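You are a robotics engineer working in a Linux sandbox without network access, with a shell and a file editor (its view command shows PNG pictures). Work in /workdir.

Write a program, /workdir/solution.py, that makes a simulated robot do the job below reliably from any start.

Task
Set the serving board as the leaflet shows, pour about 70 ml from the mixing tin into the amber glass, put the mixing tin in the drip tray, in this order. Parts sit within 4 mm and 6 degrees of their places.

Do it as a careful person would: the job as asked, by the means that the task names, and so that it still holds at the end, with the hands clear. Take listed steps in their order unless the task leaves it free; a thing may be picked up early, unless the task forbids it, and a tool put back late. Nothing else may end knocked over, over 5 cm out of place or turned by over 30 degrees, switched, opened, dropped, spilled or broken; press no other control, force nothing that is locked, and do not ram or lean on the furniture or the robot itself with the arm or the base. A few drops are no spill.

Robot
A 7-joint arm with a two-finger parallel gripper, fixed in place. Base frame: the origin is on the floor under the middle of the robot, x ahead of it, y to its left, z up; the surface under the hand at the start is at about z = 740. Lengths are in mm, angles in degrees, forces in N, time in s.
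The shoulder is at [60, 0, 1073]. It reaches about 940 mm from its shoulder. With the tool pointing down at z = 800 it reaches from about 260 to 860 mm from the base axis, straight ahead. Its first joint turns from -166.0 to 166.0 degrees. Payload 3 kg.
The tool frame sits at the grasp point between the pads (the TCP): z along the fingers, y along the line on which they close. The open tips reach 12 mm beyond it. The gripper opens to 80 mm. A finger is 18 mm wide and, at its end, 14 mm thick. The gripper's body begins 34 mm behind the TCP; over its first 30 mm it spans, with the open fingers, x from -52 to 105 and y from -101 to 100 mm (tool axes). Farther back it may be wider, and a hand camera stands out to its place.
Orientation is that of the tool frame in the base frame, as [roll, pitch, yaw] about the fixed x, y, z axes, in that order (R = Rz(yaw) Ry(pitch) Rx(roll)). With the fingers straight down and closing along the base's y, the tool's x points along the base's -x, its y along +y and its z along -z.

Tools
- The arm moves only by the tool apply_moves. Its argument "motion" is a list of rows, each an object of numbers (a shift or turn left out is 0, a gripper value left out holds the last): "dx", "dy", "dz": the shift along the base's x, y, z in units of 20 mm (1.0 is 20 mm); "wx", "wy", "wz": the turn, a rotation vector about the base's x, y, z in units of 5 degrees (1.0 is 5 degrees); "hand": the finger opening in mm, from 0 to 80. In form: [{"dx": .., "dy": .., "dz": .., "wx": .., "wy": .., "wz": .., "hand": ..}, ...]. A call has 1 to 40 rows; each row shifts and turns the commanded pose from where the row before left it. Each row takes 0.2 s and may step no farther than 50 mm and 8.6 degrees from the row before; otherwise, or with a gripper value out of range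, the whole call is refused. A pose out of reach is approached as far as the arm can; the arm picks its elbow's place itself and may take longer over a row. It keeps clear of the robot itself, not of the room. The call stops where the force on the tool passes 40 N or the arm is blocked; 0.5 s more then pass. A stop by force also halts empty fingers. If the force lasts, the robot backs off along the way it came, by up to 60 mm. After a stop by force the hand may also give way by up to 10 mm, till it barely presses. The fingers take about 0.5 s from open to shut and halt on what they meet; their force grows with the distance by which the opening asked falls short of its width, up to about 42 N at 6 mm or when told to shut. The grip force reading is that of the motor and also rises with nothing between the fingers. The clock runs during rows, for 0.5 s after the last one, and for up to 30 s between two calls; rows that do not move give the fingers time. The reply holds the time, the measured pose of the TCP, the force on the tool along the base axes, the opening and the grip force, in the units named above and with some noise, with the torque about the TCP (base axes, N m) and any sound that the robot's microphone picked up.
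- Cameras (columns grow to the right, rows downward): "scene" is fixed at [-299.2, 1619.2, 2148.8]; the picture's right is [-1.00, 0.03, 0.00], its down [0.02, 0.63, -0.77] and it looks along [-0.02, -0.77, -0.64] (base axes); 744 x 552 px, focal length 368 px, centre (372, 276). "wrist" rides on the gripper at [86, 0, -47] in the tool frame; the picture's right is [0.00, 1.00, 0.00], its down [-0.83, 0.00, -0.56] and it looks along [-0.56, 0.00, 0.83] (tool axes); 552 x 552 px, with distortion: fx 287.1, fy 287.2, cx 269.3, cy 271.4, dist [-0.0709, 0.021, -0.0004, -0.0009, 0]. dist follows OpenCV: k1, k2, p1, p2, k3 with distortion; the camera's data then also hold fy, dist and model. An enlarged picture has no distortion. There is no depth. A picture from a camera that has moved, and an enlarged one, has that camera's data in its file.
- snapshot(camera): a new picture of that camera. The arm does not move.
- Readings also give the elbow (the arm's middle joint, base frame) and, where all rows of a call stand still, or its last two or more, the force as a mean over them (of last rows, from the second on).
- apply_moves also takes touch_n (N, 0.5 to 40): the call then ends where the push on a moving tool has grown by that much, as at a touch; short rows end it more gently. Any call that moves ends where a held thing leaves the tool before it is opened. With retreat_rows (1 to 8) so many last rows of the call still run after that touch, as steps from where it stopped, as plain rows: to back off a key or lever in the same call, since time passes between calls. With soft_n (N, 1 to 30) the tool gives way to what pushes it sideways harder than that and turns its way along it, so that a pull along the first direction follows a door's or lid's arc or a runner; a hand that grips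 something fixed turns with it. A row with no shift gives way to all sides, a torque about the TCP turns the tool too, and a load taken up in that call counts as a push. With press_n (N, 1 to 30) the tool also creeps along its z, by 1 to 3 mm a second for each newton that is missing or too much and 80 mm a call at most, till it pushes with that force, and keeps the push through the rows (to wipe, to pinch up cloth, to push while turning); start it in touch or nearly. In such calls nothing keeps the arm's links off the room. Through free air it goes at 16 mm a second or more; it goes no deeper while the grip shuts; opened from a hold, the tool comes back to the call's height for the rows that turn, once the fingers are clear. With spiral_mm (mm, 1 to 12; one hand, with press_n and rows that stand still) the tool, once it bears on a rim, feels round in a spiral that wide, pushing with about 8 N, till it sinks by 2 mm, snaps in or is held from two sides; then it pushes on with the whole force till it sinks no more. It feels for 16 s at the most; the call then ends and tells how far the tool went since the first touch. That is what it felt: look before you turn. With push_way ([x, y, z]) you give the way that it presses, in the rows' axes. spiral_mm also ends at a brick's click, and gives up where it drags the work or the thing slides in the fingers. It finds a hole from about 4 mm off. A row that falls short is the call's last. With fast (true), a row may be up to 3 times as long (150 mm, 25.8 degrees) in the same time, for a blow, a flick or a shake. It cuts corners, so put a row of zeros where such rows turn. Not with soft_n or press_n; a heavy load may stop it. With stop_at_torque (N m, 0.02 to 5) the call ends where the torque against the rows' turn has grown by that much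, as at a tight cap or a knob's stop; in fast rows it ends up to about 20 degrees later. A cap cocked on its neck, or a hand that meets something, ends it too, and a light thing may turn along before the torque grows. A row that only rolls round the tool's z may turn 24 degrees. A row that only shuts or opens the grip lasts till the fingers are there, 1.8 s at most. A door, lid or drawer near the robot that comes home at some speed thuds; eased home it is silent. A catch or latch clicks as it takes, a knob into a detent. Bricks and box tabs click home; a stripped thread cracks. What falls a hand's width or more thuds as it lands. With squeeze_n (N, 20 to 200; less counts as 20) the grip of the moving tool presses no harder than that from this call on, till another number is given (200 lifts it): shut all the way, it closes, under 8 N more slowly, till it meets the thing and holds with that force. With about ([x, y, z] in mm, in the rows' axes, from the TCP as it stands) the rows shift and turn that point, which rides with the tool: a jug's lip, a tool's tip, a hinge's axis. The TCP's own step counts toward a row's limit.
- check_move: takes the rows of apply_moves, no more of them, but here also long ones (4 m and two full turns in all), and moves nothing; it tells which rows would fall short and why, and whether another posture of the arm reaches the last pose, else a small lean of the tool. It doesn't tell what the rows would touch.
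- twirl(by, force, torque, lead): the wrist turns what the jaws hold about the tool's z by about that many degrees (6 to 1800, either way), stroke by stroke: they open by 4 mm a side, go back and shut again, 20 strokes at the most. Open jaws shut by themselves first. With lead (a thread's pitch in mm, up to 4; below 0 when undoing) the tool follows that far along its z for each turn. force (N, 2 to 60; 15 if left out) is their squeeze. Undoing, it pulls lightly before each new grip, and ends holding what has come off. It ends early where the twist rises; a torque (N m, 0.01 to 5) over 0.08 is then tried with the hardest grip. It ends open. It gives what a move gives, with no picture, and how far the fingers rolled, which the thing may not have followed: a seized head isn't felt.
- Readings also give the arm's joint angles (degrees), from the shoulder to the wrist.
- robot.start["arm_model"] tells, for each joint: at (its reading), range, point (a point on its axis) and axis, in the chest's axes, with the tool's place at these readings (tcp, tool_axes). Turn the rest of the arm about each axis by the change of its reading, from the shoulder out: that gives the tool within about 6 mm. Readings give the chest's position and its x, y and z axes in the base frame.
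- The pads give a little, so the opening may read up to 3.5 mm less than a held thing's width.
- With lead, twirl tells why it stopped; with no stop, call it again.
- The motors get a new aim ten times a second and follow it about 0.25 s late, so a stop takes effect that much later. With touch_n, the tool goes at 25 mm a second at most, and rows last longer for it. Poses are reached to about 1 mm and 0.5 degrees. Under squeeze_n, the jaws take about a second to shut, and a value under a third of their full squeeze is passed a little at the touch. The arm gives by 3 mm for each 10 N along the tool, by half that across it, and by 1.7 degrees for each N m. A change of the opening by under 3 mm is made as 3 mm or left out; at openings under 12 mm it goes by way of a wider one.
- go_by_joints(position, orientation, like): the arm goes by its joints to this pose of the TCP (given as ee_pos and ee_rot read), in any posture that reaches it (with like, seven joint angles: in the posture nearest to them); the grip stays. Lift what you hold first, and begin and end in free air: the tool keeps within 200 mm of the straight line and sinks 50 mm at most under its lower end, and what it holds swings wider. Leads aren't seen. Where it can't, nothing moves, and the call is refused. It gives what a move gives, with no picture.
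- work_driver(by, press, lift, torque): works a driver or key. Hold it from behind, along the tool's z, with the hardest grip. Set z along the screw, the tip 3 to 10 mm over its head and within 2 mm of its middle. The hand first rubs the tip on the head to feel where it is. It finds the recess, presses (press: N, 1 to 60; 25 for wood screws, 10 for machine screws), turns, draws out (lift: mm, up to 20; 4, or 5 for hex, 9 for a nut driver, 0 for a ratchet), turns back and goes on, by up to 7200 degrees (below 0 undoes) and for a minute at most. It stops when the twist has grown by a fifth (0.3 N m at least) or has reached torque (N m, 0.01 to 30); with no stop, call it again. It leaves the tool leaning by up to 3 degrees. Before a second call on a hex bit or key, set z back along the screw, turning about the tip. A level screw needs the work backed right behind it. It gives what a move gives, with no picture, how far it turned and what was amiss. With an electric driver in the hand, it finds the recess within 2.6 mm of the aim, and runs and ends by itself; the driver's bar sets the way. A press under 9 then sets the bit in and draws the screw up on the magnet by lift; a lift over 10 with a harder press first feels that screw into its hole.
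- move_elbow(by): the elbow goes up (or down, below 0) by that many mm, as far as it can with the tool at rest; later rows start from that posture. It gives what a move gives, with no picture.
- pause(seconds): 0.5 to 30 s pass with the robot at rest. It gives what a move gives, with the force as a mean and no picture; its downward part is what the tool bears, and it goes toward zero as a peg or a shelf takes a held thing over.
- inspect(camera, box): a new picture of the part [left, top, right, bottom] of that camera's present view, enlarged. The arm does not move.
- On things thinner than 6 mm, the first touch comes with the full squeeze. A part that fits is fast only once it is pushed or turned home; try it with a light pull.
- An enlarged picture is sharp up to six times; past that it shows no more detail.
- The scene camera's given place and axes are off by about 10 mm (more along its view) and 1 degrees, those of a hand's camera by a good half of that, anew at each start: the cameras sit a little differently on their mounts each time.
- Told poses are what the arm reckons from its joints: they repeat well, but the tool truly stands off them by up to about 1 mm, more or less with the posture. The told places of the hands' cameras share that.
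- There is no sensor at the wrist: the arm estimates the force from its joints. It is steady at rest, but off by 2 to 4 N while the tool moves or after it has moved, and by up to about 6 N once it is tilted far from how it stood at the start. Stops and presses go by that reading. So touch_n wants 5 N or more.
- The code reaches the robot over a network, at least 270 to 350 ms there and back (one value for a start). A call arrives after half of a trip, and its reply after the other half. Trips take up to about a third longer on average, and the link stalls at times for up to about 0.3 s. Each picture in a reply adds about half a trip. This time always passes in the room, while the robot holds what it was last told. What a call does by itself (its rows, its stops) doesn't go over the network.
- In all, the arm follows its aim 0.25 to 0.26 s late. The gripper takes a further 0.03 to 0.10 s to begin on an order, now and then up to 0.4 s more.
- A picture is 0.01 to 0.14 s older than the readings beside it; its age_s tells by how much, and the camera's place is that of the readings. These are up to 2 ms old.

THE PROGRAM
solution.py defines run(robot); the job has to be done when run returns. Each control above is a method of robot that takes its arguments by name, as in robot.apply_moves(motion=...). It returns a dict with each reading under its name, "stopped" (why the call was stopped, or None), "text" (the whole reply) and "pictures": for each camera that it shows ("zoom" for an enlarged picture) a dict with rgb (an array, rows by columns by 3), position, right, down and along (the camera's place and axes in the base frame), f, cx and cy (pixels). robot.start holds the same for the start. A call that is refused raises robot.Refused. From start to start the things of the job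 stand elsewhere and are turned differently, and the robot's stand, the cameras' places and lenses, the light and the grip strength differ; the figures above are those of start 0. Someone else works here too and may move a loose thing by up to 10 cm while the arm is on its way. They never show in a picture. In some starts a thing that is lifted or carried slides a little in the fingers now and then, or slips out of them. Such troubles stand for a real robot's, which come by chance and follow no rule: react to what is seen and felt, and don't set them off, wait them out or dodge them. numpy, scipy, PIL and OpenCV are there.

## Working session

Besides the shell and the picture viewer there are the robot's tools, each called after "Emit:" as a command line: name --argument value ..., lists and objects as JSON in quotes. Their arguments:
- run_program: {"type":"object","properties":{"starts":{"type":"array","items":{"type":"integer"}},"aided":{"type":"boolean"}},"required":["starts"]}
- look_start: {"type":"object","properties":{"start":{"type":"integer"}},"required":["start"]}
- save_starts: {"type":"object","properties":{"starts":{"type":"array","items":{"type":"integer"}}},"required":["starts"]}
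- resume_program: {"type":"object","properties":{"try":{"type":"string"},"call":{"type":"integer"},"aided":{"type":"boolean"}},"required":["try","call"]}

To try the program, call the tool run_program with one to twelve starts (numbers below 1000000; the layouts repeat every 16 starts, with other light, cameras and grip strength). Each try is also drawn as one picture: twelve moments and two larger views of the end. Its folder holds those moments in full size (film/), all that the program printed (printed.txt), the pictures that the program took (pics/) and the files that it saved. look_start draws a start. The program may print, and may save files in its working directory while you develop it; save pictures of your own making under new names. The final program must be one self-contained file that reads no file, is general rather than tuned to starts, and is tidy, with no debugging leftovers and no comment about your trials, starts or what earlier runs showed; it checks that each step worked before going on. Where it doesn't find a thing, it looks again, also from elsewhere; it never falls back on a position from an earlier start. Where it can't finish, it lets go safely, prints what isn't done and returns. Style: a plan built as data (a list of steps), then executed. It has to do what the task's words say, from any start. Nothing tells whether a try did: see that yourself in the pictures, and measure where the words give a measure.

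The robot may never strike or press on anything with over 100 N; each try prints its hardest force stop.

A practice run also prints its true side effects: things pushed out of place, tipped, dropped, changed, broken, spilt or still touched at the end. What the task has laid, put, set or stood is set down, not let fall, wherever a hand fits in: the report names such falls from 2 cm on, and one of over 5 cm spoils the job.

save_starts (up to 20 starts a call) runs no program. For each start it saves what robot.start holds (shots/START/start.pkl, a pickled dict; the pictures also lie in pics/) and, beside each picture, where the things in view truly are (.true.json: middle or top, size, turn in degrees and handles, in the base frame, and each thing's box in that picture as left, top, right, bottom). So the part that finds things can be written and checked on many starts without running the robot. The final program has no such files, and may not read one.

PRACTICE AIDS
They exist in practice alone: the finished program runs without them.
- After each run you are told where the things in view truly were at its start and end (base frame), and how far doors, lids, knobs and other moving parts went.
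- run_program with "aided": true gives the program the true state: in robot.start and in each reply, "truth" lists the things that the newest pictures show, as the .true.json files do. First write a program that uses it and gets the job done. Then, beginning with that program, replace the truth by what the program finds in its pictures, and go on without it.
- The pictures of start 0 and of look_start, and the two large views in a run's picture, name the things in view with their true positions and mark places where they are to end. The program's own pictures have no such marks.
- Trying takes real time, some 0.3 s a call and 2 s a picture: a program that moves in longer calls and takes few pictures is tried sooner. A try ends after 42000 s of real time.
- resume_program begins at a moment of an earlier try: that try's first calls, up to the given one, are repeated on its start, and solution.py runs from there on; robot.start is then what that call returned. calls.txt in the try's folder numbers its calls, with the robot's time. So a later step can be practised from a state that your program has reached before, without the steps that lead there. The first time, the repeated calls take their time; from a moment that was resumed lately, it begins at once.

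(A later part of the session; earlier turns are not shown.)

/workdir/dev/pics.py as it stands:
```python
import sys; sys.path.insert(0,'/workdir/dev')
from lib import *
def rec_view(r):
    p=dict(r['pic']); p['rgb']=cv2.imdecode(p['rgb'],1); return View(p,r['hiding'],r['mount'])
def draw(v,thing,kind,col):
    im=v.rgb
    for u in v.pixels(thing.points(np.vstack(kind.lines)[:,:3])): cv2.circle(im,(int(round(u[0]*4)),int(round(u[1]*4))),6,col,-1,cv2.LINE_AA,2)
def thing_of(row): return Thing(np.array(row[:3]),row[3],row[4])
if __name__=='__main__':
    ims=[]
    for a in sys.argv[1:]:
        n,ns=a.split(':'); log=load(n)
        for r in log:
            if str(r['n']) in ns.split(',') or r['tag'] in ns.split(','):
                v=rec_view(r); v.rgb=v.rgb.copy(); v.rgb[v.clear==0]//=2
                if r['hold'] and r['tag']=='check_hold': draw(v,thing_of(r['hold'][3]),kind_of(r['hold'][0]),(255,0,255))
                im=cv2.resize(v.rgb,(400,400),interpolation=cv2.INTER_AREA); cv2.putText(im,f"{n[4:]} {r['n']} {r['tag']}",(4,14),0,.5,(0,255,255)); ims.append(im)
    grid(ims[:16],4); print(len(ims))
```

Emit:
run_program --starts '[2,4,6,8]' --aided true

```text
start 2: the program ran to its end; ended at 1146 s after 603 calls; force stops 0; side effects: none; picture: runs/029_start2/film.png
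truly, at the start (base frame, mm): serving board middle [214.0, 567.0, 752.0], turned -45.0 degrees; amber glass middle [316.0, 664.0, 810.0], turned 50.0 degrees; soda glass middle [122.0, 471.0, 810.0], turned 77.0 degrees; ice block middle [-36.0, 683.0, 758.0], turned -38.0 degrees; ice block middle [11.0, 647.0, 758.0], turned -38.0 degrees; ice block middle [0.0, 731.0, 758.0], turned -38.0 degrees; ice block middle [48.0, 694.0, 758.0], turned -38.0 degrees; ice block middle [37.0, 778.0, 758.0], turned -38.0 degrees; ice block middle [84.0, 742.0, 758.0], turned -38.0 degrees; cone strainer middle [325.0, 411.0, 762.0], turned -140.0 degrees; garnish lime middle [403.0, 595.0, 752.0], turned 105.0 degrees; mixing tin middle [382.0, 341.0, 803.0], turned -48.0 degrees; serve drips top [431.0, 443.0, 744.0], turned 46.0 degrees
truly, at the end (base frame, mm): serving board middle [214.0, 567.0, 752.0], turned -45.0 degrees; amber glass middle [236.0, 561.0, 822.0], turned -174.0 degrees; soda glass middle [164.0, 630.0, 822.0], turned 62.0 degrees; ice block middle [164.0, 631.0, 836.0], turned -42.0 degrees; cone strainer middle [325.0, 411.0, 762.0], turned -140.0 degrees; mixing tin middle [382.0, 341.0, 803.0], turned -48.0 degrees; serve drips top [431.0, 443.0, 744.0], turned 46.0 degrees; ice tray middle [24.0, 712.0, 744.0], turned -38.0 degrees; leaflet middle [451.0, 801.0, 873.0], turned -40.0 degrees; strainer rest middle [276.0, 346.0, 760.0], turned -45.0 degrees; drip tray middle [431.0, 443.0, 746.0], turned 46.0 degrees
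k 0 1.35 [ 84.2 741.8 773.   52.2   0. ]  err [ 0.2 -0.2  0.5] yaw 0 tilt 0
   [1002|533] confirm ice block 0 1.22 [ 84.5 741.5 773.   52.6   0. ]  err [ 0.5 -0.5  0.5] yaw 1 tilt 0
   [1016|542] confirm soda glass 1.07 [163.6 630.6 892.  -44.8   0. ]  err [-0.4 -0.4  0. ] yaw -17 tilt 0
Done: ice block 3 into the soda glass.
   [1029|551] block down 1.22 3.2,5.3/11 true 0,-1/1 1,-3/-1 4,5/11
   [1029|551] take soda glass [ 0.   0.  17.6] lean 20 turn -126 lie (0.0, 0.0)
   [1036|556] examine soda glass 1.05 [163.9 630.6 892.    0.    0. ]  err [-0.1 -0.4  0. ] yaw 28 tilt 0
   [1039|559] confirm soda glass 1.14 [163.9 630.9 892.    0.    0. ]  err [-0.1 -0.1  0. ] yaw 28 tilt 0
   [1048|566] hold True [ 0.   0.  17.6] 20.3 op 57.3 42.9 top [163.5 631.6 937. ]  err [0.5 0.6 1. ] yaw -17 tilt 0
   [1072|570] hold True [ 0.   0.  17.6] 20.3 op 57.3 42.9 top [ 157.9  591.7 1066.9]  err [-0.1  0.7 -0.1] yaw -17 tilt 1
   [1074|572] block held 0.62 9.5,0.5/5 true 8,0/2 8,0/2 8,1/4
   [1092|575] hold True [ 0.   0.  17.6] 20.3 op 57.3 42.8 top [ 157.9  591.6 1067.1]  err [0.9 0.6 0.1] yaw -17 tilt 1
   [1094|577] block held 0.59 9.5,0.5/5 true 9,0/1 9,0/2 9,1/3
   [1112|580] hold True [ 0.   0.  17.6] 20.3 op 57.3 43.1 top [ 157.7  591.7 1067.5]  err [-0.3  0.7  0.5] yaw -17 tilt 1
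   [1114|582] block held 0.56 9.0,0.4/3 true 8,0/2 8,0/2 8,0/3
   [1118|585] block held 0.59 -0.6,0.4/5 true -1,-0/2 -1,1/2 -1,1/3
   [1124|589] hold True [ 0.   0.  17.6] 20.3 op 57.3 42.6 top [ 163.6  631.5 1052.4]  err [0.6 0.5 0.4] yaw -17 tilt 1
   [1124|590] confirm board 0.94 [213.1 567.7 764.  -44.5   0. ]  err [-0.9  0.7  0. ] yaw 0 tilt 0
   [1133|594] stopped: in row 14: the force on the tool changed by as much  [-0.7, -1.3, -1.5] [163.6, 630.7, 874.8]
   [1133|594] release [163.5 630.7 892.4]  err [-0.5  0.7  0.4] yaw -17 tilt 0 j [72. 38. 16.]
   [1138|598] confirm board 1.06 [212.8 567.4 764.  -44.8   0. ]  err [-1.2  0.4  0. ] yaw 0 tilt 0
   [1138|599] confirm soda glass 1.17 [163.3 630.1 891.4 -45.1   0. ]  err [-0.7  0.1 -0.6] yaw -17 tilt 0
   [1138|599] confirm soda glass 1.18 [163.3 630.1 892.  -45.1   0. ]  err [-0.7  0.1  0. ] yaw -17 tilt 0
   [1144|601] joints [ 69.  31.  24.  80. -16.  75. -40.] [ 87.  29.  -0.  81.  -4.  74. -47.] [-0.6 -0.2  0.2]
   [1145|603] block down 1.29 -0.7,0.7/3 true -1,1/1 -1,1/2 -1,1/3
   [1145|603] ice [([-0.7, 0.7, -15.0], 2, 0), ([-0.7, 0.7, -44.0], 1, 0), ([-0.7, 0.7, 14.0], 3, 0)]
Done: a square stack of 3 in the soda glass.

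start 4: the program ran to its end; ended at 1555 s after 800 calls; force stops 0; side effects: none; picture: runs/029_start4/film.png
truly, at the start (base frame, mm): serving board middle [297.0, 540.0, 752.0], turned -45.0 degrees; amber glass middle [463.0, 549.0, 810.0], turned -3.0 degrees; soda glass middle [395.0, 636.0, 810.0], turned -95.0 degrees; ice block middle [78.0, 663.0, 758.0], turned -44.0 degrees; ice block middle [121.0, 621.0, 758.0], turned -44.0 degrees; ice block middle [119.0, 706.0, 758.0], turned -44.0 degrees; ice block middle [162.0, 665.0, 758.0], turned -44.0 degrees; ice block middle [161.0, 749.0, 758.0], turned -44.0 degrees; ice block middle [204.0, 708.0, 758.0], turned -44.0 degrees; cone strainer middle [521.0, 467.0, 762.0], turned 103.0 degrees; garnish lime middle [274.0, 368.0, 752.0], turned -37.0 degrees; mixing tin middle [216.0, 442.0, 803.0], turned 130.0 degrees; serve drips top [587.0, 433.0, 744.0], turned 144.0 degrees
truly, at the end (base frame, mm): serving board middle [297.0, 540.0, 752.0], turned -45.0 degrees; amber glass middle [320.0, 532.0, 822.0], turned 104.0 degrees; soda glass middle [247.0, 604.0, 822.0], turned 174.0 degrees; ice block middle [320.0, 531.0, 836.0], turned -46.0 degrees; ice block middle [247.0, 603.0, 836.0], turned -47.0 degrees; ice block middle [247.0, 604.0, 778.0], turned -46.0 degrees; ice block middle [247.0, 604.0, 807.0], turned -46.0 degrees; garnish lime middle [274.0, 368.0, 752.0], turned -37.0 degrees; mixing tin middle [216.0, 442.0, 803.0], turned 130.0 degrees; ice tray middle [141.0, 685.0, 744.0], turned -44.0 degrees; leaflet middle [491.0, 827.0, 873.0], turned -51.0 degrees; strainer rest middle [382.0, 311.0, 760.0], turned -45.0 degrees
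-0.4,1.1/1 true -1,1/1 -1,1/-0
   [1428|725] ice [([-0.7, 0.7, -44.0], 1, 0), ([-0.7, 0.7, -15.0], 0, 0)]
Done: a square stack of 2 in the soda glass.
   [1428|725] take ice block 4 [0. 0. 3.] lean 40 turn -128 lie (0.0, 0.0)
   [1436|730] examine ice block 4 1.20 [162.5 664.5 773.   46.3   0. ]  err [ 0.5 -0.5  0.5] yaw 0 tilt 0
   [1440|734] confirm ice block 4 1.13 [162.7 664.5 773.   47.6   0. ]  err [ 0.7 -0.5  0.5] yaw 2 tilt 0
   [1453|742] confirm soda glass 0.71 [249.2 601.1 892.  -45.3   0. ]  err [ 1.2 -2.9  0. ] yaw -39 tilt 0
Done: ice block 3 into the soda glass.
   [1467|751] block down 1.13 -0.3,7.4/9 true -1,1/1 -0,-8/4 -1,6/7
   [1467|751] take soda glass [ 0.   0.  17.6] lean 20 turn -117 lie (0.0, 0.0)
   [1474|756] examine soda glass 1.00 [248.3 603.6 892.    0.    0. ]  err [ 0.3 -0.4  0. ] yaw 6 tilt 0
   [1478|760] confirm soda glass 1.01 [248.2 603.6 892.    0.    0. ]  err [ 0.2 -0.4  0. ] yaw 6 tilt 0
   [1488|767] hold True [ 0.   0.  17.6] 20.0 op 57.7 43.8 top [248.4 603.4 937.2]  err [ 0.4  0.4 -0.8] yaw -39 tilt 0
   [1511|771] hold True [ 0.   0.  17.6] 20.0 op 57.7 43.9 top [ 238.   573.4 1067.5]  err [ 0.  -0.6 -0.5] yaw -39 tilt 0
   [1512|773] block held 0.83 7.9,-0.2/-3 true 7,0/-1 8,0/-1 8,0/-1
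   [1517|776] block held 0.63 6.3,-0.1/1 true 5,-0/-1 5,-0/-1 5,-0/-1
   [1522|779] block held 0.57 9.8,0.4/-5 true -0,1/-1 -0,1/-1 -0,1/-1
   [1527|782] block held 0.69 -6.9,0.5/-5 true -7,-0/-1 -7,-0/-1 -7,-0/-2
   [1531|785] block held 0.89 0.1,-0.5/-5 true 0,0/-1 0,0/-1 0,0/-2
   [1537|789] hold True [ 0.   0.  17.6] 20.0 op 57.7 43.8 top [ 246.7  603.7 1052. ]  err [-0.3  0.7 -1. ] yaw -39 tilt 0
   [1537|790] confirm board 0.91 [296.6 540.5 764.  -44.8   0. ]  err [-0.4  0.5  0. ] yaw 0 tilt 0
   [1544|792] stopped: in row 14: the force on the tool changed by as much  [1.5, 0.1, -0.7] [246.7, 604.3, 873.5]
   [1544|792] release [246.7 604.3 891.1]  err [-0.3  0.3 -0.9] yaw -39 tilt 0 j [76. 34.  1.]
   [1549|796] confirm board 0.82 [296.5 540.7 764.  -45.    0. ]  err [-0.5  0.7  0. ] yaw -0 tilt 0
   [1549|797] confirm soda glass 1.13 [246.7 604.8 890.5 -44.8   0. ]  err [-0.3  0.8 -1.5] yaw -39 tilt 0
   [1549|797] confirm soda glass 1.11 [246.7 604.8 892.  -44.8   0. ]  err [-0.3  0.8  0. ] yaw -39 tilt 0
   [1555|800] block down 1.00 0.0,-0.7/-1 true 0,0/-1 0,0/-1 1,-1/-2
   [1555|800] ice [([0.7, -0.7, 14.0], -2, 0), ([0.0, 0.0, -44.0], -1, 0), ([0.0, 0.0, -15.0], -1, 0)]
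Done: a square stack of 3 in the soda glass.

start 6: the program ran to its end; ended at 954 s after 515 calls; force stops 0; side effects: none; picture: runs/029_start6/film.png
truly, at the start (base frame, mm): serving board middle [319.0, 462.0, 752.0], turned -49.0 degrees; amber glass middle [380.0, 735.0, 810.0], turned -129.0 degrees; soda glass middle [471.0, 554.0, 810.0], turned -179.0 degrees; ice block middle [84.0, 575.0, 758.0], turned -33.0 degrees; ice block middle [134.0, 542.0, 758.0], turned -33.0 degrees; ice block middle [117.0, 625.0, 758.0], turned -33.0 degrees; ice block middle [167.0, 593.0, 758.0], turned -33.0 degrees; ice block middle [150.0, 676.0, 758.0], turned -33.0 degrees; ice block middle [200.0, 643.0, 758.0], turned -33.0 degrees; cone strainer middle [434.0, 191.0, 762.0], turned -172.0 degrees; garnish lime middle [184.0, 441.0, 752.0], turned -148.0 degrees; mixing tin middle [532.0, 299.0, 803.0], turned 130.0 degrees; serve drips top [565.0, 433.0, 744.0], turned -29.0 degrees
truly, at the end (base frame, mm): serving board middle [319.0, 462.0, 752.0], turned -49.0 degrees; amber glass middle [341.0, 453.0, 822.0], turned -24.0 degrees; soda glass middle [274.0, 529.0, 822.0], turned 147.0 degrees; ice block middle [274.0, 530.0, 836.0], turned -51.0 degrees; cone strainer middle [434.0, 191.0, 762.0], turned -172.0 degrees; garnish lime middle [184.0, 441.0, 752.0], turned -148.0 degrees; mixing tin middle [532.0, 299.0, 803.0], turned 130.0 degrees; serve drips top [565.0, 433.0, 744.0], turned -29.0 degrees; ice tray middle [142.0, 609.0, 744.0], turned -33.0 degrees; leaflet middle [561.0, 788.0, 873.0], turned -51.0 degrees; strainer rest middle [417.0, 276.0, 760.0], turned -45.0 degrees; drip tray middle [565.0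, 433.0, 746.0], turned -29.0 degrees
 soda glass 1.26 [275.8 529.4 892.  -49.6   0. ]  err [0.8 0.4 0. ] yaw -17 tilt 0
   [828|442] block down 1.01 0.0,0.0/-3 true 1,1/-3 1,1/-3
   [828|442] ice [([0.7, 0.8, -44.0], -3, 0), ([0.7, 0.8, -15.0], -3, 0)]
Done: a square stack of 2 in the soda glass.
   [828|442] take ice block 2 [0.  0.  3.1] lean 30 turn -114 lie (0.0, 0.0)
   [837|447] examine ice block 2 1.40 [167.8 593.  773.   57.    0. ]  err [ 0.8 -0.   0.5] yaw -0 tilt 0
   [840|450] confirm ice block 2 1.42 [167.9 592.7 773.   57.4   0. ]  err [ 0.9 -0.3  0.5] yaw 0 tilt 0
   [852|458] confirm soda glass 1.10 [276.  529.3 892.  -49.6   0. ]  err [1.  0.3 0. ] yaw -17 tilt 0
Done: ice block 3 into the soda glass.
   [867|467] block down 1.14 4.2,-3.6/13 true 1,1/-3 1,0/-3 4,-3/12
   [867|467] take soda glass [ 0.   0.  17.6] lean 20 turn -117 lie (0.0, 0.0)
   [874|472] examine soda glass 1.08 [276.1 529.3 892.    0.    0. ]  err [1.1 0.3 0. ] yaw 33 tilt 0
   [878|476] confirm soda glass 1.14 [276. 529. 892.   0.   0.]  err [1. 0. 0.] yaw 33 tilt 0
   [888|483] hold True [ 0.   0.  17.6] 19.8 op 57.7 39.0 top [275.3 530.  935.7]  err [ 0.3 -1.  -0.3] yaw -17 tilt 0
   [912|487] hold True [ 0.   0.  17.6] 19.8 op 57.7 38.8 top [ 276.6  529.3 1067.6]  err [-0.4 -0.7 -0.4] yaw -17 tilt 0
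   [914|489] block held 0.76 8.3,-0.4/-3 true 9,0/-2 9,-1/-2 9,-1/-2
   [918|492] block held 0.60 4.0,-0.5/-3 true 7,1/-2 4,-1/-2 3,-1/-2
   [923|495] block held 0.55 1.3,-0.5/-1 true 5,1/-2 0,-1/-2 0,-1/-2
   [928|498] block held 0.72 -0.8,0.7/-3 true 4,2/-2 -1,1/-2 -1,1/-2
   [934|502] hold True [ 0.   0.  17.6] 19.8 op 57.7 38.9 top [ 275.7  529.2 1052.2]  err [ 0.7 -0.8  0.2] yaw -16 tilt 0
   [934|503] confirm board 1.01 [320.  462.6 764.  -49.1   0. ]  err [1.  0.6 0. ] yaw -0 tilt 0
   [943|507] stopped: in row 14: the force on the tool changed by as much  [1.6, 0.7, 1.6] [274.9, 528.9, 874.6]
   [943|507] release [274.9 528.9 892.2]  err [ 0.9 -0.1  0.2] yaw -16 tilt 0 j [67. 25.  5.]
   [948|511] confirm board 1.06 [319.9 462.6 764.  -49.3   0. ]  err [0.9 0.6 0. ] yaw -0 tilt 0
   [948|512] confirm soda glass 1.27 [274.8 529.6 891.6 -49.3   0. ]  err [ 0.8  0.6 -0.4] yaw -16 tilt 0
   [948|512] confirm soda glass 1.27 [274.8 529.7 892.  -49.3   0. ]  err [0.8 0.7 0. ] yaw -16 tilt 0
   [954|515] block down 1.06 -1.1,0.3/-3 true 3,1/-2 -1,1/-2 -1,1/-2
   [954|515] ice [([3.5, 1.0, -44.0], -2, 0), ([-0.8, 0.7, -15.0], -2, 0), ([-0.8, 0.7, 14.0], -2, 0)]
Done: a square stack of 3 in the soda glass.

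start 8: the program ran to its end; ended at 1125 s after 565 calls; force stops 0; side effects: none; picture: runs/029_start8/film.png
truly, at the start (base frame, mm): serving board middle [255.0, 449.0, 752.0], turned -136.0 degrees; amber glass middle [535.0, 513.0, 810.0], turned -137.0 degrees; soda glass middle [312.0, 745.0, 810.0], turned -158.0 degrees; ice block middle [57.0, 527.0, 758.0], turned -53.0 degrees; ice block middle [93.0, 479.0, 758.0], turned -53.0 degrees; ice block middle [105.0, 563.0, 758.0], turned -53.0 degrees; ice block middle [141.0, 515.0, 758.0], turned -53.0 degrees; ice block middle [154.0, 599.0, 758.0], turned -53.0 degrees; ice block middle [189.0, 550.0, 758.0], turned -53.0 degrees; cone strainer middle [376.0, 611.0, 762.0], turned 33.0 degrees; garnish lime middle [386.0, 388.0, 752.0], turned -152.0 degrees; mixing tin middle [455.0, 317.0, 803.0], turned 93.0 degrees; serve drips top [599.0, 403.0, 744.0], turned -43.0 degrees
truly, at the end (base frame, mm): serving board middle [255.0, 449.0, 752.0], turned -136.0 degrees; amber glass middle [247.0, 429.0, 822.0], turned -8.0 degrees; soda glass middle [320.0, 499.0, 822.0], turned 50.0 degrees; ice block middle [320.0, 499.0, 807.0], turned 134.0 degrees; ice block middle [320.0, 499.0, 778.0], turned -137.0 degrees; ice block middle [320.0, 499.0, 836.0], turned -134.0 degrees; cone strainer middle [376.0, 611.0, 762.0], turned 33.0 degrees; garnish lime middle [386.0, 388.0, 752.0], turned -152.0 degrees; mixing tin middle [455.0, 317.0, 803.0], turned 93.0 degrees; serve drips top [599.0, 403.0, 744.0], turned -43.0 degrees; leaflet middle [549.0, 728.0, 873.0], turned -46.0 degrees; ice tray middle [123.0, 539.0, 744.0], turned -53.0 degrees; drip tray middle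 [599.0, 403.0, 746.0], turned -43.0 degrees; strainer rest middle [382.0, 241.0, 760.0], turned -45.0 degrees; bitters box middle [566.0, 205.0, 756.0], turned -45.0 degrees; shipping label middle [691.0, 268.0, 815.0], turned -45.0 degrees
1.27 [ 321.4  497.7  892.1 -136.4    0. ]  err [ 1.4 -0.3  0.1] yaw -7 tilt 0
   [990|494] confirm soda glass 1.27 [ 321.4  497.7  892.  -136.4    0. ]  err [ 1.4 -0.3  0. ] yaw -7 tilt 0
   [995|497] block down 1.20 1.8,-0.3/-4 true 2,-1/-3 1,0/-3
   [995|497] ice [([1.4, 0.0, -15.0], -3, 0), ([2.1, -0.7, -44.0], -3, 0)]
Done: a square stack of 2 in the soda glass.
   [995|497] take ice block 2 [0.  0.  3.1] lean 30 turn -127 lie (0.0, 0.0)
   [1007|502] examine ice block 2 1.22 [190.4 550.8 773.   36.1   0. ]  err [1.4 0.8 0.5] yaw -1 tilt 0
   [1011|506] confirm ice block 2 1.32 [190.6 550.5 773.   36.5   0. ]  err [1.6 0.5 0.5] yaw -0 tilt 0
   [1029|516] confirm soda glass 1.13 [ 321.6  497.7  892.  -136.4    0. ]  err [ 1.6 -0.3  0. ] yaw -7 tilt 0
Done: ice block 3 into the soda glass.
   [1043|525] block down 1.09 2.8,2.2/8 true 2,-1/-3 1,1/-3 2,2/8
   [1043|525] take soda glass [ 0.   0.  17.6] lean 20 turn 162 lie (0.0, 0.0)
   [1051|530] examine soda glass 1.02 [321.2 497.6 892.    0.    0. ]  err [ 1.2 -0.4  0. ] yaw 39 tilt 0
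   [1055|534] confirm soda glass 0.92 [320.9 497.6 892.    0.    0. ]  err [ 0.9 -0.4  0. ] yaw 39 tilt 0
   [1063|539] hold True [ 0.   0.  17.6] 20.0 op 57.4 31.2 top [320.3 498.1 937.2]  err [0.3 0.1 0.2] yaw -6 tilt 0
   [1089|543] hold True [ 0.   0.  17.6] 20.0 op 57.4 31.0 top [ 321.9  499.  1067. ]  err [ 0.9 -0.   0. ] yaw -6 tilt 0
   [1090|545] block held 0.79 7.1,0.4/1 true 9,0/-0 9,0/1 9,0/2
   [1095|548] block held 0.87 -0.9,-0.5/1 true 0,-1/-0 0,-1/1 0,0/2
   [1104|552] hold True [ 0.   0.  17.6] 20.0 op 57.4 31.1 top [ 320.8  497.7 1051.8]  err [ 0.8 -0.3  0.8] yaw -6 tilt 0
   [1104|553] confirm board 0.83 [ 256.9  449.5  764.  -135.6    0. ]  err [1.9 0.5 0. ] yaw 0 tilt 0
   [1113|557] stopped: in row 14: the force on the tool changed by as much  [2.0, 1.4, -3.4] [320.9, 498.8, 875.0]
   [1113|557] release [320.9 498.8 892.6]  err [ 0.9 -0.2  0.6] yaw -6 tilt 0 j [65. 28. -5.]
   [1118|561] confirm board 0.96 [ 256.9  449.3  764.  -135.8    0. ]  err [1.9 0.3 0. ] yaw 0 tilt 0
   [1118|562] confirm soda glass 1.28 [ 321.5  498.5  892.1 -135.9    0. ]  err [ 1.5 -0.5  0.1] yaw -6 tilt 0
   [1118|562] confirm soda glass 1.28 [ 321.5  498.5  892.  -135.9    0. ]  err [ 1.5 -0.5  0. ] yaw -6 tilt 0
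   [1124|565] block down 0.95 -0.7,-0.0/1 true 0,0/-1 0,0/-0 0,0/2
   [1124|565] ice [([0.0, 0.0, -15.0], 0, 0), ([0.0, 0.0, -44.0], -1, 0), ([0.0, 0.0, 14.0], 2, 0)]
Done: a square stack of 3 in the soda glass.
```

```bash
cd /workdir; for s in 2 4 6 8; do echo "== $s"; grep "block held\|block down\|Trouble\|stays\|Not done\|Error" runs/029_start$s/printed.txt | sed 's/^ *\[[0-9]*|\([0-9]*\)\] block/\1/' | cut -c1-150; done | head -150
```

```text
== 2
106 down 1.28 0.4,-3.2/-1 true 0,-3/0
127 held 0.50 8.5,-0.4/3 true 9,-0/2
130 held 0.93 -3.2,0.0/1 true -3,1/2
133 held 0.79 3.3,1.1/3 true -1,1/2
136 held 0.81 0.8,0.8/5 true -1,1/2
151 down 1.28 1.8,-2.5/1 true 3,-3/2
173 held 0.47 9.5,-0.2/3 true 9,-1/2
176 held 0.78 -0.8,0.8/3 true -3,1/2
193 down 1.39 3.2,-2.5/3 true 4,-2/3
213 held 0.42 9.2,0.8/3 true 8,0/2
216 held 0.41 -4.4,0.7/-1 true 5,-0/2
219 held 0.46 8.1,-0.6/5 true 7,-1/2
222 held 0.50 4.3,-0.2/3 true 4,0/2
225 held 0.49 0.5,0.2/3 true 0,0/2
240 down 1.40 0.4,-1.8/3 true 1,-1/3
265 down 1.24 -3.2,-3.2/11 true 1,-1/3 -3,-3/12
289 held 0.63 7.0,1.1/13 true 8,0/2 8,0/3
294 held 0.63 7.5,1.3/15 true 8,0/2 8,0/2
299 held 0.64 7.0,1.1/13 true 8,0/3 8,0/2
304 held 0.67 6.8,1.6/13 true 8,0/2 8,0/1
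307 held 0.89 6.6,-1.1/1 true 4,-1/2 4,-1/1
310 held 1.00 -2.1,-0.1/1 true -2,0/2 -2,0/1
313 held 0.83 3.5,0.6/1 true 1,1/2 1,1/1
316 held 1.06 -4.3,0.3/1 true -4,-0/2 -4,1/1
319 held 0.96 -1.7,0.5/3 true -2,0/3 -2,0/1
322 held 0.98 -0.6,0.3/1 true -2,0/3 -2,0/1
337 down 1.38 2.1,-1.4/1 true 1,-1/2 1,-1/1
367 down 1.25 5.3,3.2/-1 true 1,-1/2 1,-1/1 5,4/0
389 held 0.91 8.4,-0.1/3 true 8,-1/5 8,-1/4 8,0/4
392 held 0.87 4.7,-0.1/3 true 8,0/5 4,0/4 5,1/4
395 held 1.05 1.0,0.3/3 true 8,-1/5 3,-0/4 1,1/4
412 down 1.25 -0.7,-2.1/3 true -7,-1/5 -4,-2/4 -1,-2/4
439 down 1.40 -1.8,-2.5/-1 true -1,-3/-1
457 held 0.76 9.5,0.5/3 true 8,0/2
460 held 0.73 -5.7,0.6/3 true -7,1/1
463 held 0.90 -6.2,0.5/1 true -6,1/1
466 held 0.82 -2.1,0.2/1 true -3,0/2
469 held 0.80 1.5,0.2/-1 true 1,0/2
472 held 0.64 -3.5,-0.6/1 true -4,-1/2
475 held 0.81 -2.0,-0.3/1 true -2,-0/2
478 held 0.89 -1.5,-0.3/1 true -1,-0/2
481 held 0.83 -1.5,-0.2/1 true -2,-0/2
484 held 0.80 -0.4,-0.6/1 true 0,0/2
501 down 1.40 0.0,-0.7/1 true 0,-1/1
525 down 1.42 1.4,-2.1/-1 true 0,-1/1 2,-2/0
551 down 1.22 3.2,5.3/11 true 0,-1/1 1,-3/-1 4,5/11
572 held 0.62 9.5,0.5/5 true 8,0/2 8,0/2 8,1/4
577 held 0.59 9.5,0.5/5 true 9,0/1 9,0/2 9,1/3
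582 held 0.56 9.0,0.4/3 true 8,0/2 8,0/2 8,0/3
585 held 0.59 -0.6,0.4/5 true -1,-0/2 -1,1/2 -1,1/3
603 down 1.29 -0.7,0.7/3 true -1,1/1 -1,1/2 -1,1/3
== 4
108 down 1.17 0.3,2.5/5 true -0,3/3
130 held 0.51 -0.2,-0.7/43 true 8,-1/-2
135 held 0.50 0.4,-0.9/-43 true 8,-1/-1
140 held 0.53 -2.2,0.0/43 true 8,-1/-1
145 held 0.52 0.4,-0.9/-41 true 8,-1/-1
161 down 1.15 -7.8,-0.7/-3 true -8,-1/-1
181 held 0.48 -1.1,-1.1/43 true 8,-1/-2
186 held 0.49 -1.8,-0.9/43 true 8,-1/-1
191 held 0.53 -0.9,-0.4/43 true 8,-1/-0
196 held 0.49 -1.4,-0.7/43 true 8,0/-1
199 held 0.46 7.6,-0.8/-3 true 8,-1/-1
202 held 0.69 2.2,-2.3/3 true 3,0/-1
205 held 0.74 1.8,-1.4/5 true 3,-1/-1
208 held 0.78 -3.6,1.6/-1 true -2,2/-1
211 held 0.69 -1.1,-1.1/-1 true -0,1/-1
214 held 0.57 2.1,3.8/-5 true 3,3/-1
217 held 0.50 2.3,2.2/1 true 3,3/-1
220 held 0.57 0.9,0.4/-1 true 3,1/-1
236 down 1.29 -2.8,-3.5/-1 true -3,-4/-1
256 held 0.54 7.2,0.1/-3 true 7,-1/-1
259 held 0.72 4.0,0.8/-1 true 4,1/-1
262 held 0.49 1.6,2.4/1 true 1,-0/-1
265 held 0.45 -0.0,-2.2/-1 true 1,-2/-1
268 held 0.53 0.9,2.7/-1 true 0,4/-1
271 held 0.43 0.0,3.4/-1 true 0,2/-1
274 held 0.57 -0.7,-2.0/-1 true 0,-3/-1
277 held 0.44 1.1,-1.1/-3 true 1,0/-1
280 held 0.68 0.0,2.2/-1 true 1,0/-1
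283 held 0.52 0.2,0.7/-3 true 1,0/-1
302 down 1.03 -0.7,-0.7/-1 true -1,-1/-1
329 down 1.07 4.6,4.6/-11 true -1,-1/-1 4,4/-10
351 held 0.81 8.3,-2.1/-1 true 8,-1/-3 8,-1/-2
354 held 0.77 -1.6,-0.2/-3 true -1,0/-3 -2,1/-2
357 held 0.88 -1.1,0.0/-3 true -2,1/-3 -2,1/-2
374 down 1.28 2.5,-2.5/-3 true 2,-2/-3 2,-2/-2
396 held 0.83 8.0,-1.7/-9 true 8,-1/-4 8,-1/-8
401 held 0.79 7.8,-2.3/-1 true 8,-1/-3 8,-1/-3
404 held 0.70 9.4,-2.1/-7 true 3,0/-3 2,-0/-3
407 held 0.75 6.0,1.3/-9 true -0,1/-3 -1,0/-3
410 held 0.77 -4.5,-2.2/-5 true -5,-0/-3 -6,-1/-3
413 held 0.71 0.2,1.8/-3 true 1,3/-3 0,2/-3
416 held 0.78 0.2,-2.7/-3 true 0,-1/-3 1,-2/-3
419 held 0.71 6.5,-0.7/-9 true 0,1/-3 0,1/-3
422 held 0.79 -4.0,0.3/-5 true -2,2/-3 -3,2/-3
425 held 0.79 0.7,-0.2/-5 true 2,1/-3 2,1/-3
441 down 1.38 -1.1,-1.8/-3 true -1,-1/-3 -1,-1/-3
467 down 1.11 4.9,2.1/3 true -1,-1/-3 -1,-1/-3 5,2/2
490 held 0.68 8.7,-1.9/1 true 8,-1/-1 8,-1/-1 8,-1/-2
493 held 0.64 8.6,4.1/1 true -2,1/-1 -2,1/-1 -2,1/-2
496 held 0.89 -7.0,-1.6/-3 true -7,-2/-1 -7,-2/-1 -7,-1/-2
499 held 0.87 -0.0,-1.1/1 true -0,1/-1 -0,1/-1 -0,1/-1
516 down 1.36 1.1,-1.8/-1 true 1,-1/-1 1,-1/-1 1,-1/-1
544 down 1.28 -2.5,-1.8/1 true -2,-2/0
566 held 0.74 6.4,-2.2/-1 true 9,-0/0
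569 held 0.86 -3.0,2.7/-1 true -2,4/2
572 held 0.91 -2.6,3.4/1 true -1,4/1
575 held 0.94 -1.9,2.6/-1 true -1,3/0
578 held 0.83 -0.8,0.8/-1 true 0,3/1
595 down 1.27 -0.3,3.2/1 true -1,4/1
614 held 0.81 6.5,-0.6/1 true 8,-1/0
617 held 0.63 9.8,0.4/7 true 4,0/1
620 held 0.73 2.1,0.1/1 true 2,1/1
623 held 0.91 -4.9,0.6/1 true -4,1/1
626 held 1.15 2.7,-0.2/1 true 3,-0/1
629 held 0.75 1.0,0.3/1 true 2,1/1
647 down 1.36 1.8,-0.4/1 true 2,1/1
675 down 1.06 -3.5,5.7/-33 true 2,1/1 -3,6/-33
695 held 0.98 6.9,-2.1/-15 true 7,0/4 8,-2/-15
700 held 0.98 7.7,-2.9/-13 true 8,0/-2 8,-2/-13
705 held 0.89 7.7,-1.3/-1 true 7,0/1 7,0/1
708 held 0.95 -0.3,1.0/1 true -1,2/1 -1,2/1
725 down 1.20 -0.4,1.1/1 true -1,1/1 -1,1/-0
751 down 1.13 -0.3,7.4/9 true -1,1/1 -0,-8/4 -1,6/7
773 held 0.83 7.9,-0.2/-3 true 7,0/-1 8,0/-1 8,0/-1
776 held 0.63 6.3,-0.1/1 true 5,-0/-1 5,-0/-1 5,-0/-1
779 held 0.57 9.8,0.4/-5 true -0,1/-1 -0,1/-1 -0,1/-1
782 held 0.69 -6.9,0.5/-5 true -7,-0/-1 -7,-0/-1 -7,-0/-2
785 held 0.89 0.1,-0.5/-5 true 0,0/-1 0,0/-1 0,0/-2
800 down 1.00 0.0,-0.7/-1 true 0,0/-1 0,0/-1 1,-1/-2
== 6
109 down 1.22 3.1,0.6/0 true 3,0/-0
131 held 0.45 3.2,-0.4/1 true 9,-1/0
134 held 0.42 -2.2,1.6/13 true 7,-0/0
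137 held 0.35 -2.0,2.3/13 true 8,-1/0
140 held 0.42 3.9,-0.5/1 true 8,0/-0
143 held 0.42 4.5,-7.2/-9 true 7,-0/-0
146 held 0.51 1.7,-10.2/-11 true 3,6/0
149 held 0.60 2.9,9.5/9 true 2,6/-1
152 held 0.48 1.2,-1.0/-5 true 1,-1/-1
155 held 0.52 -1.8,0.1/1 true -1,-1/-1
158 held 0.44 4.0,0.2/3 true 3,-1/1
161 held 0.45 -3.5,-5.7/-17 true 1,-0/1
176 down 1.33 -1.4,-0.8/1 true -1,-2/1
203 down 1.20 0.3,-4.2/11 true -1,-1/1 0,-4/9
224 held 0.44 8.3,-0.2/5 true 9,-1/0 9,-1/2
229 held 0.46 7.9,-0.4/5 true 9,1/2 9,1/2
234 held 0.41 8.7,3.0/3 true 9,-0/2 9,-0/2
```

```bash
cd /workdir; python dev/pics.py 029_start4:130,202,404,493,617,779 029_start6:131,152,224 029_start2:216,289,395
```

```text
12
```

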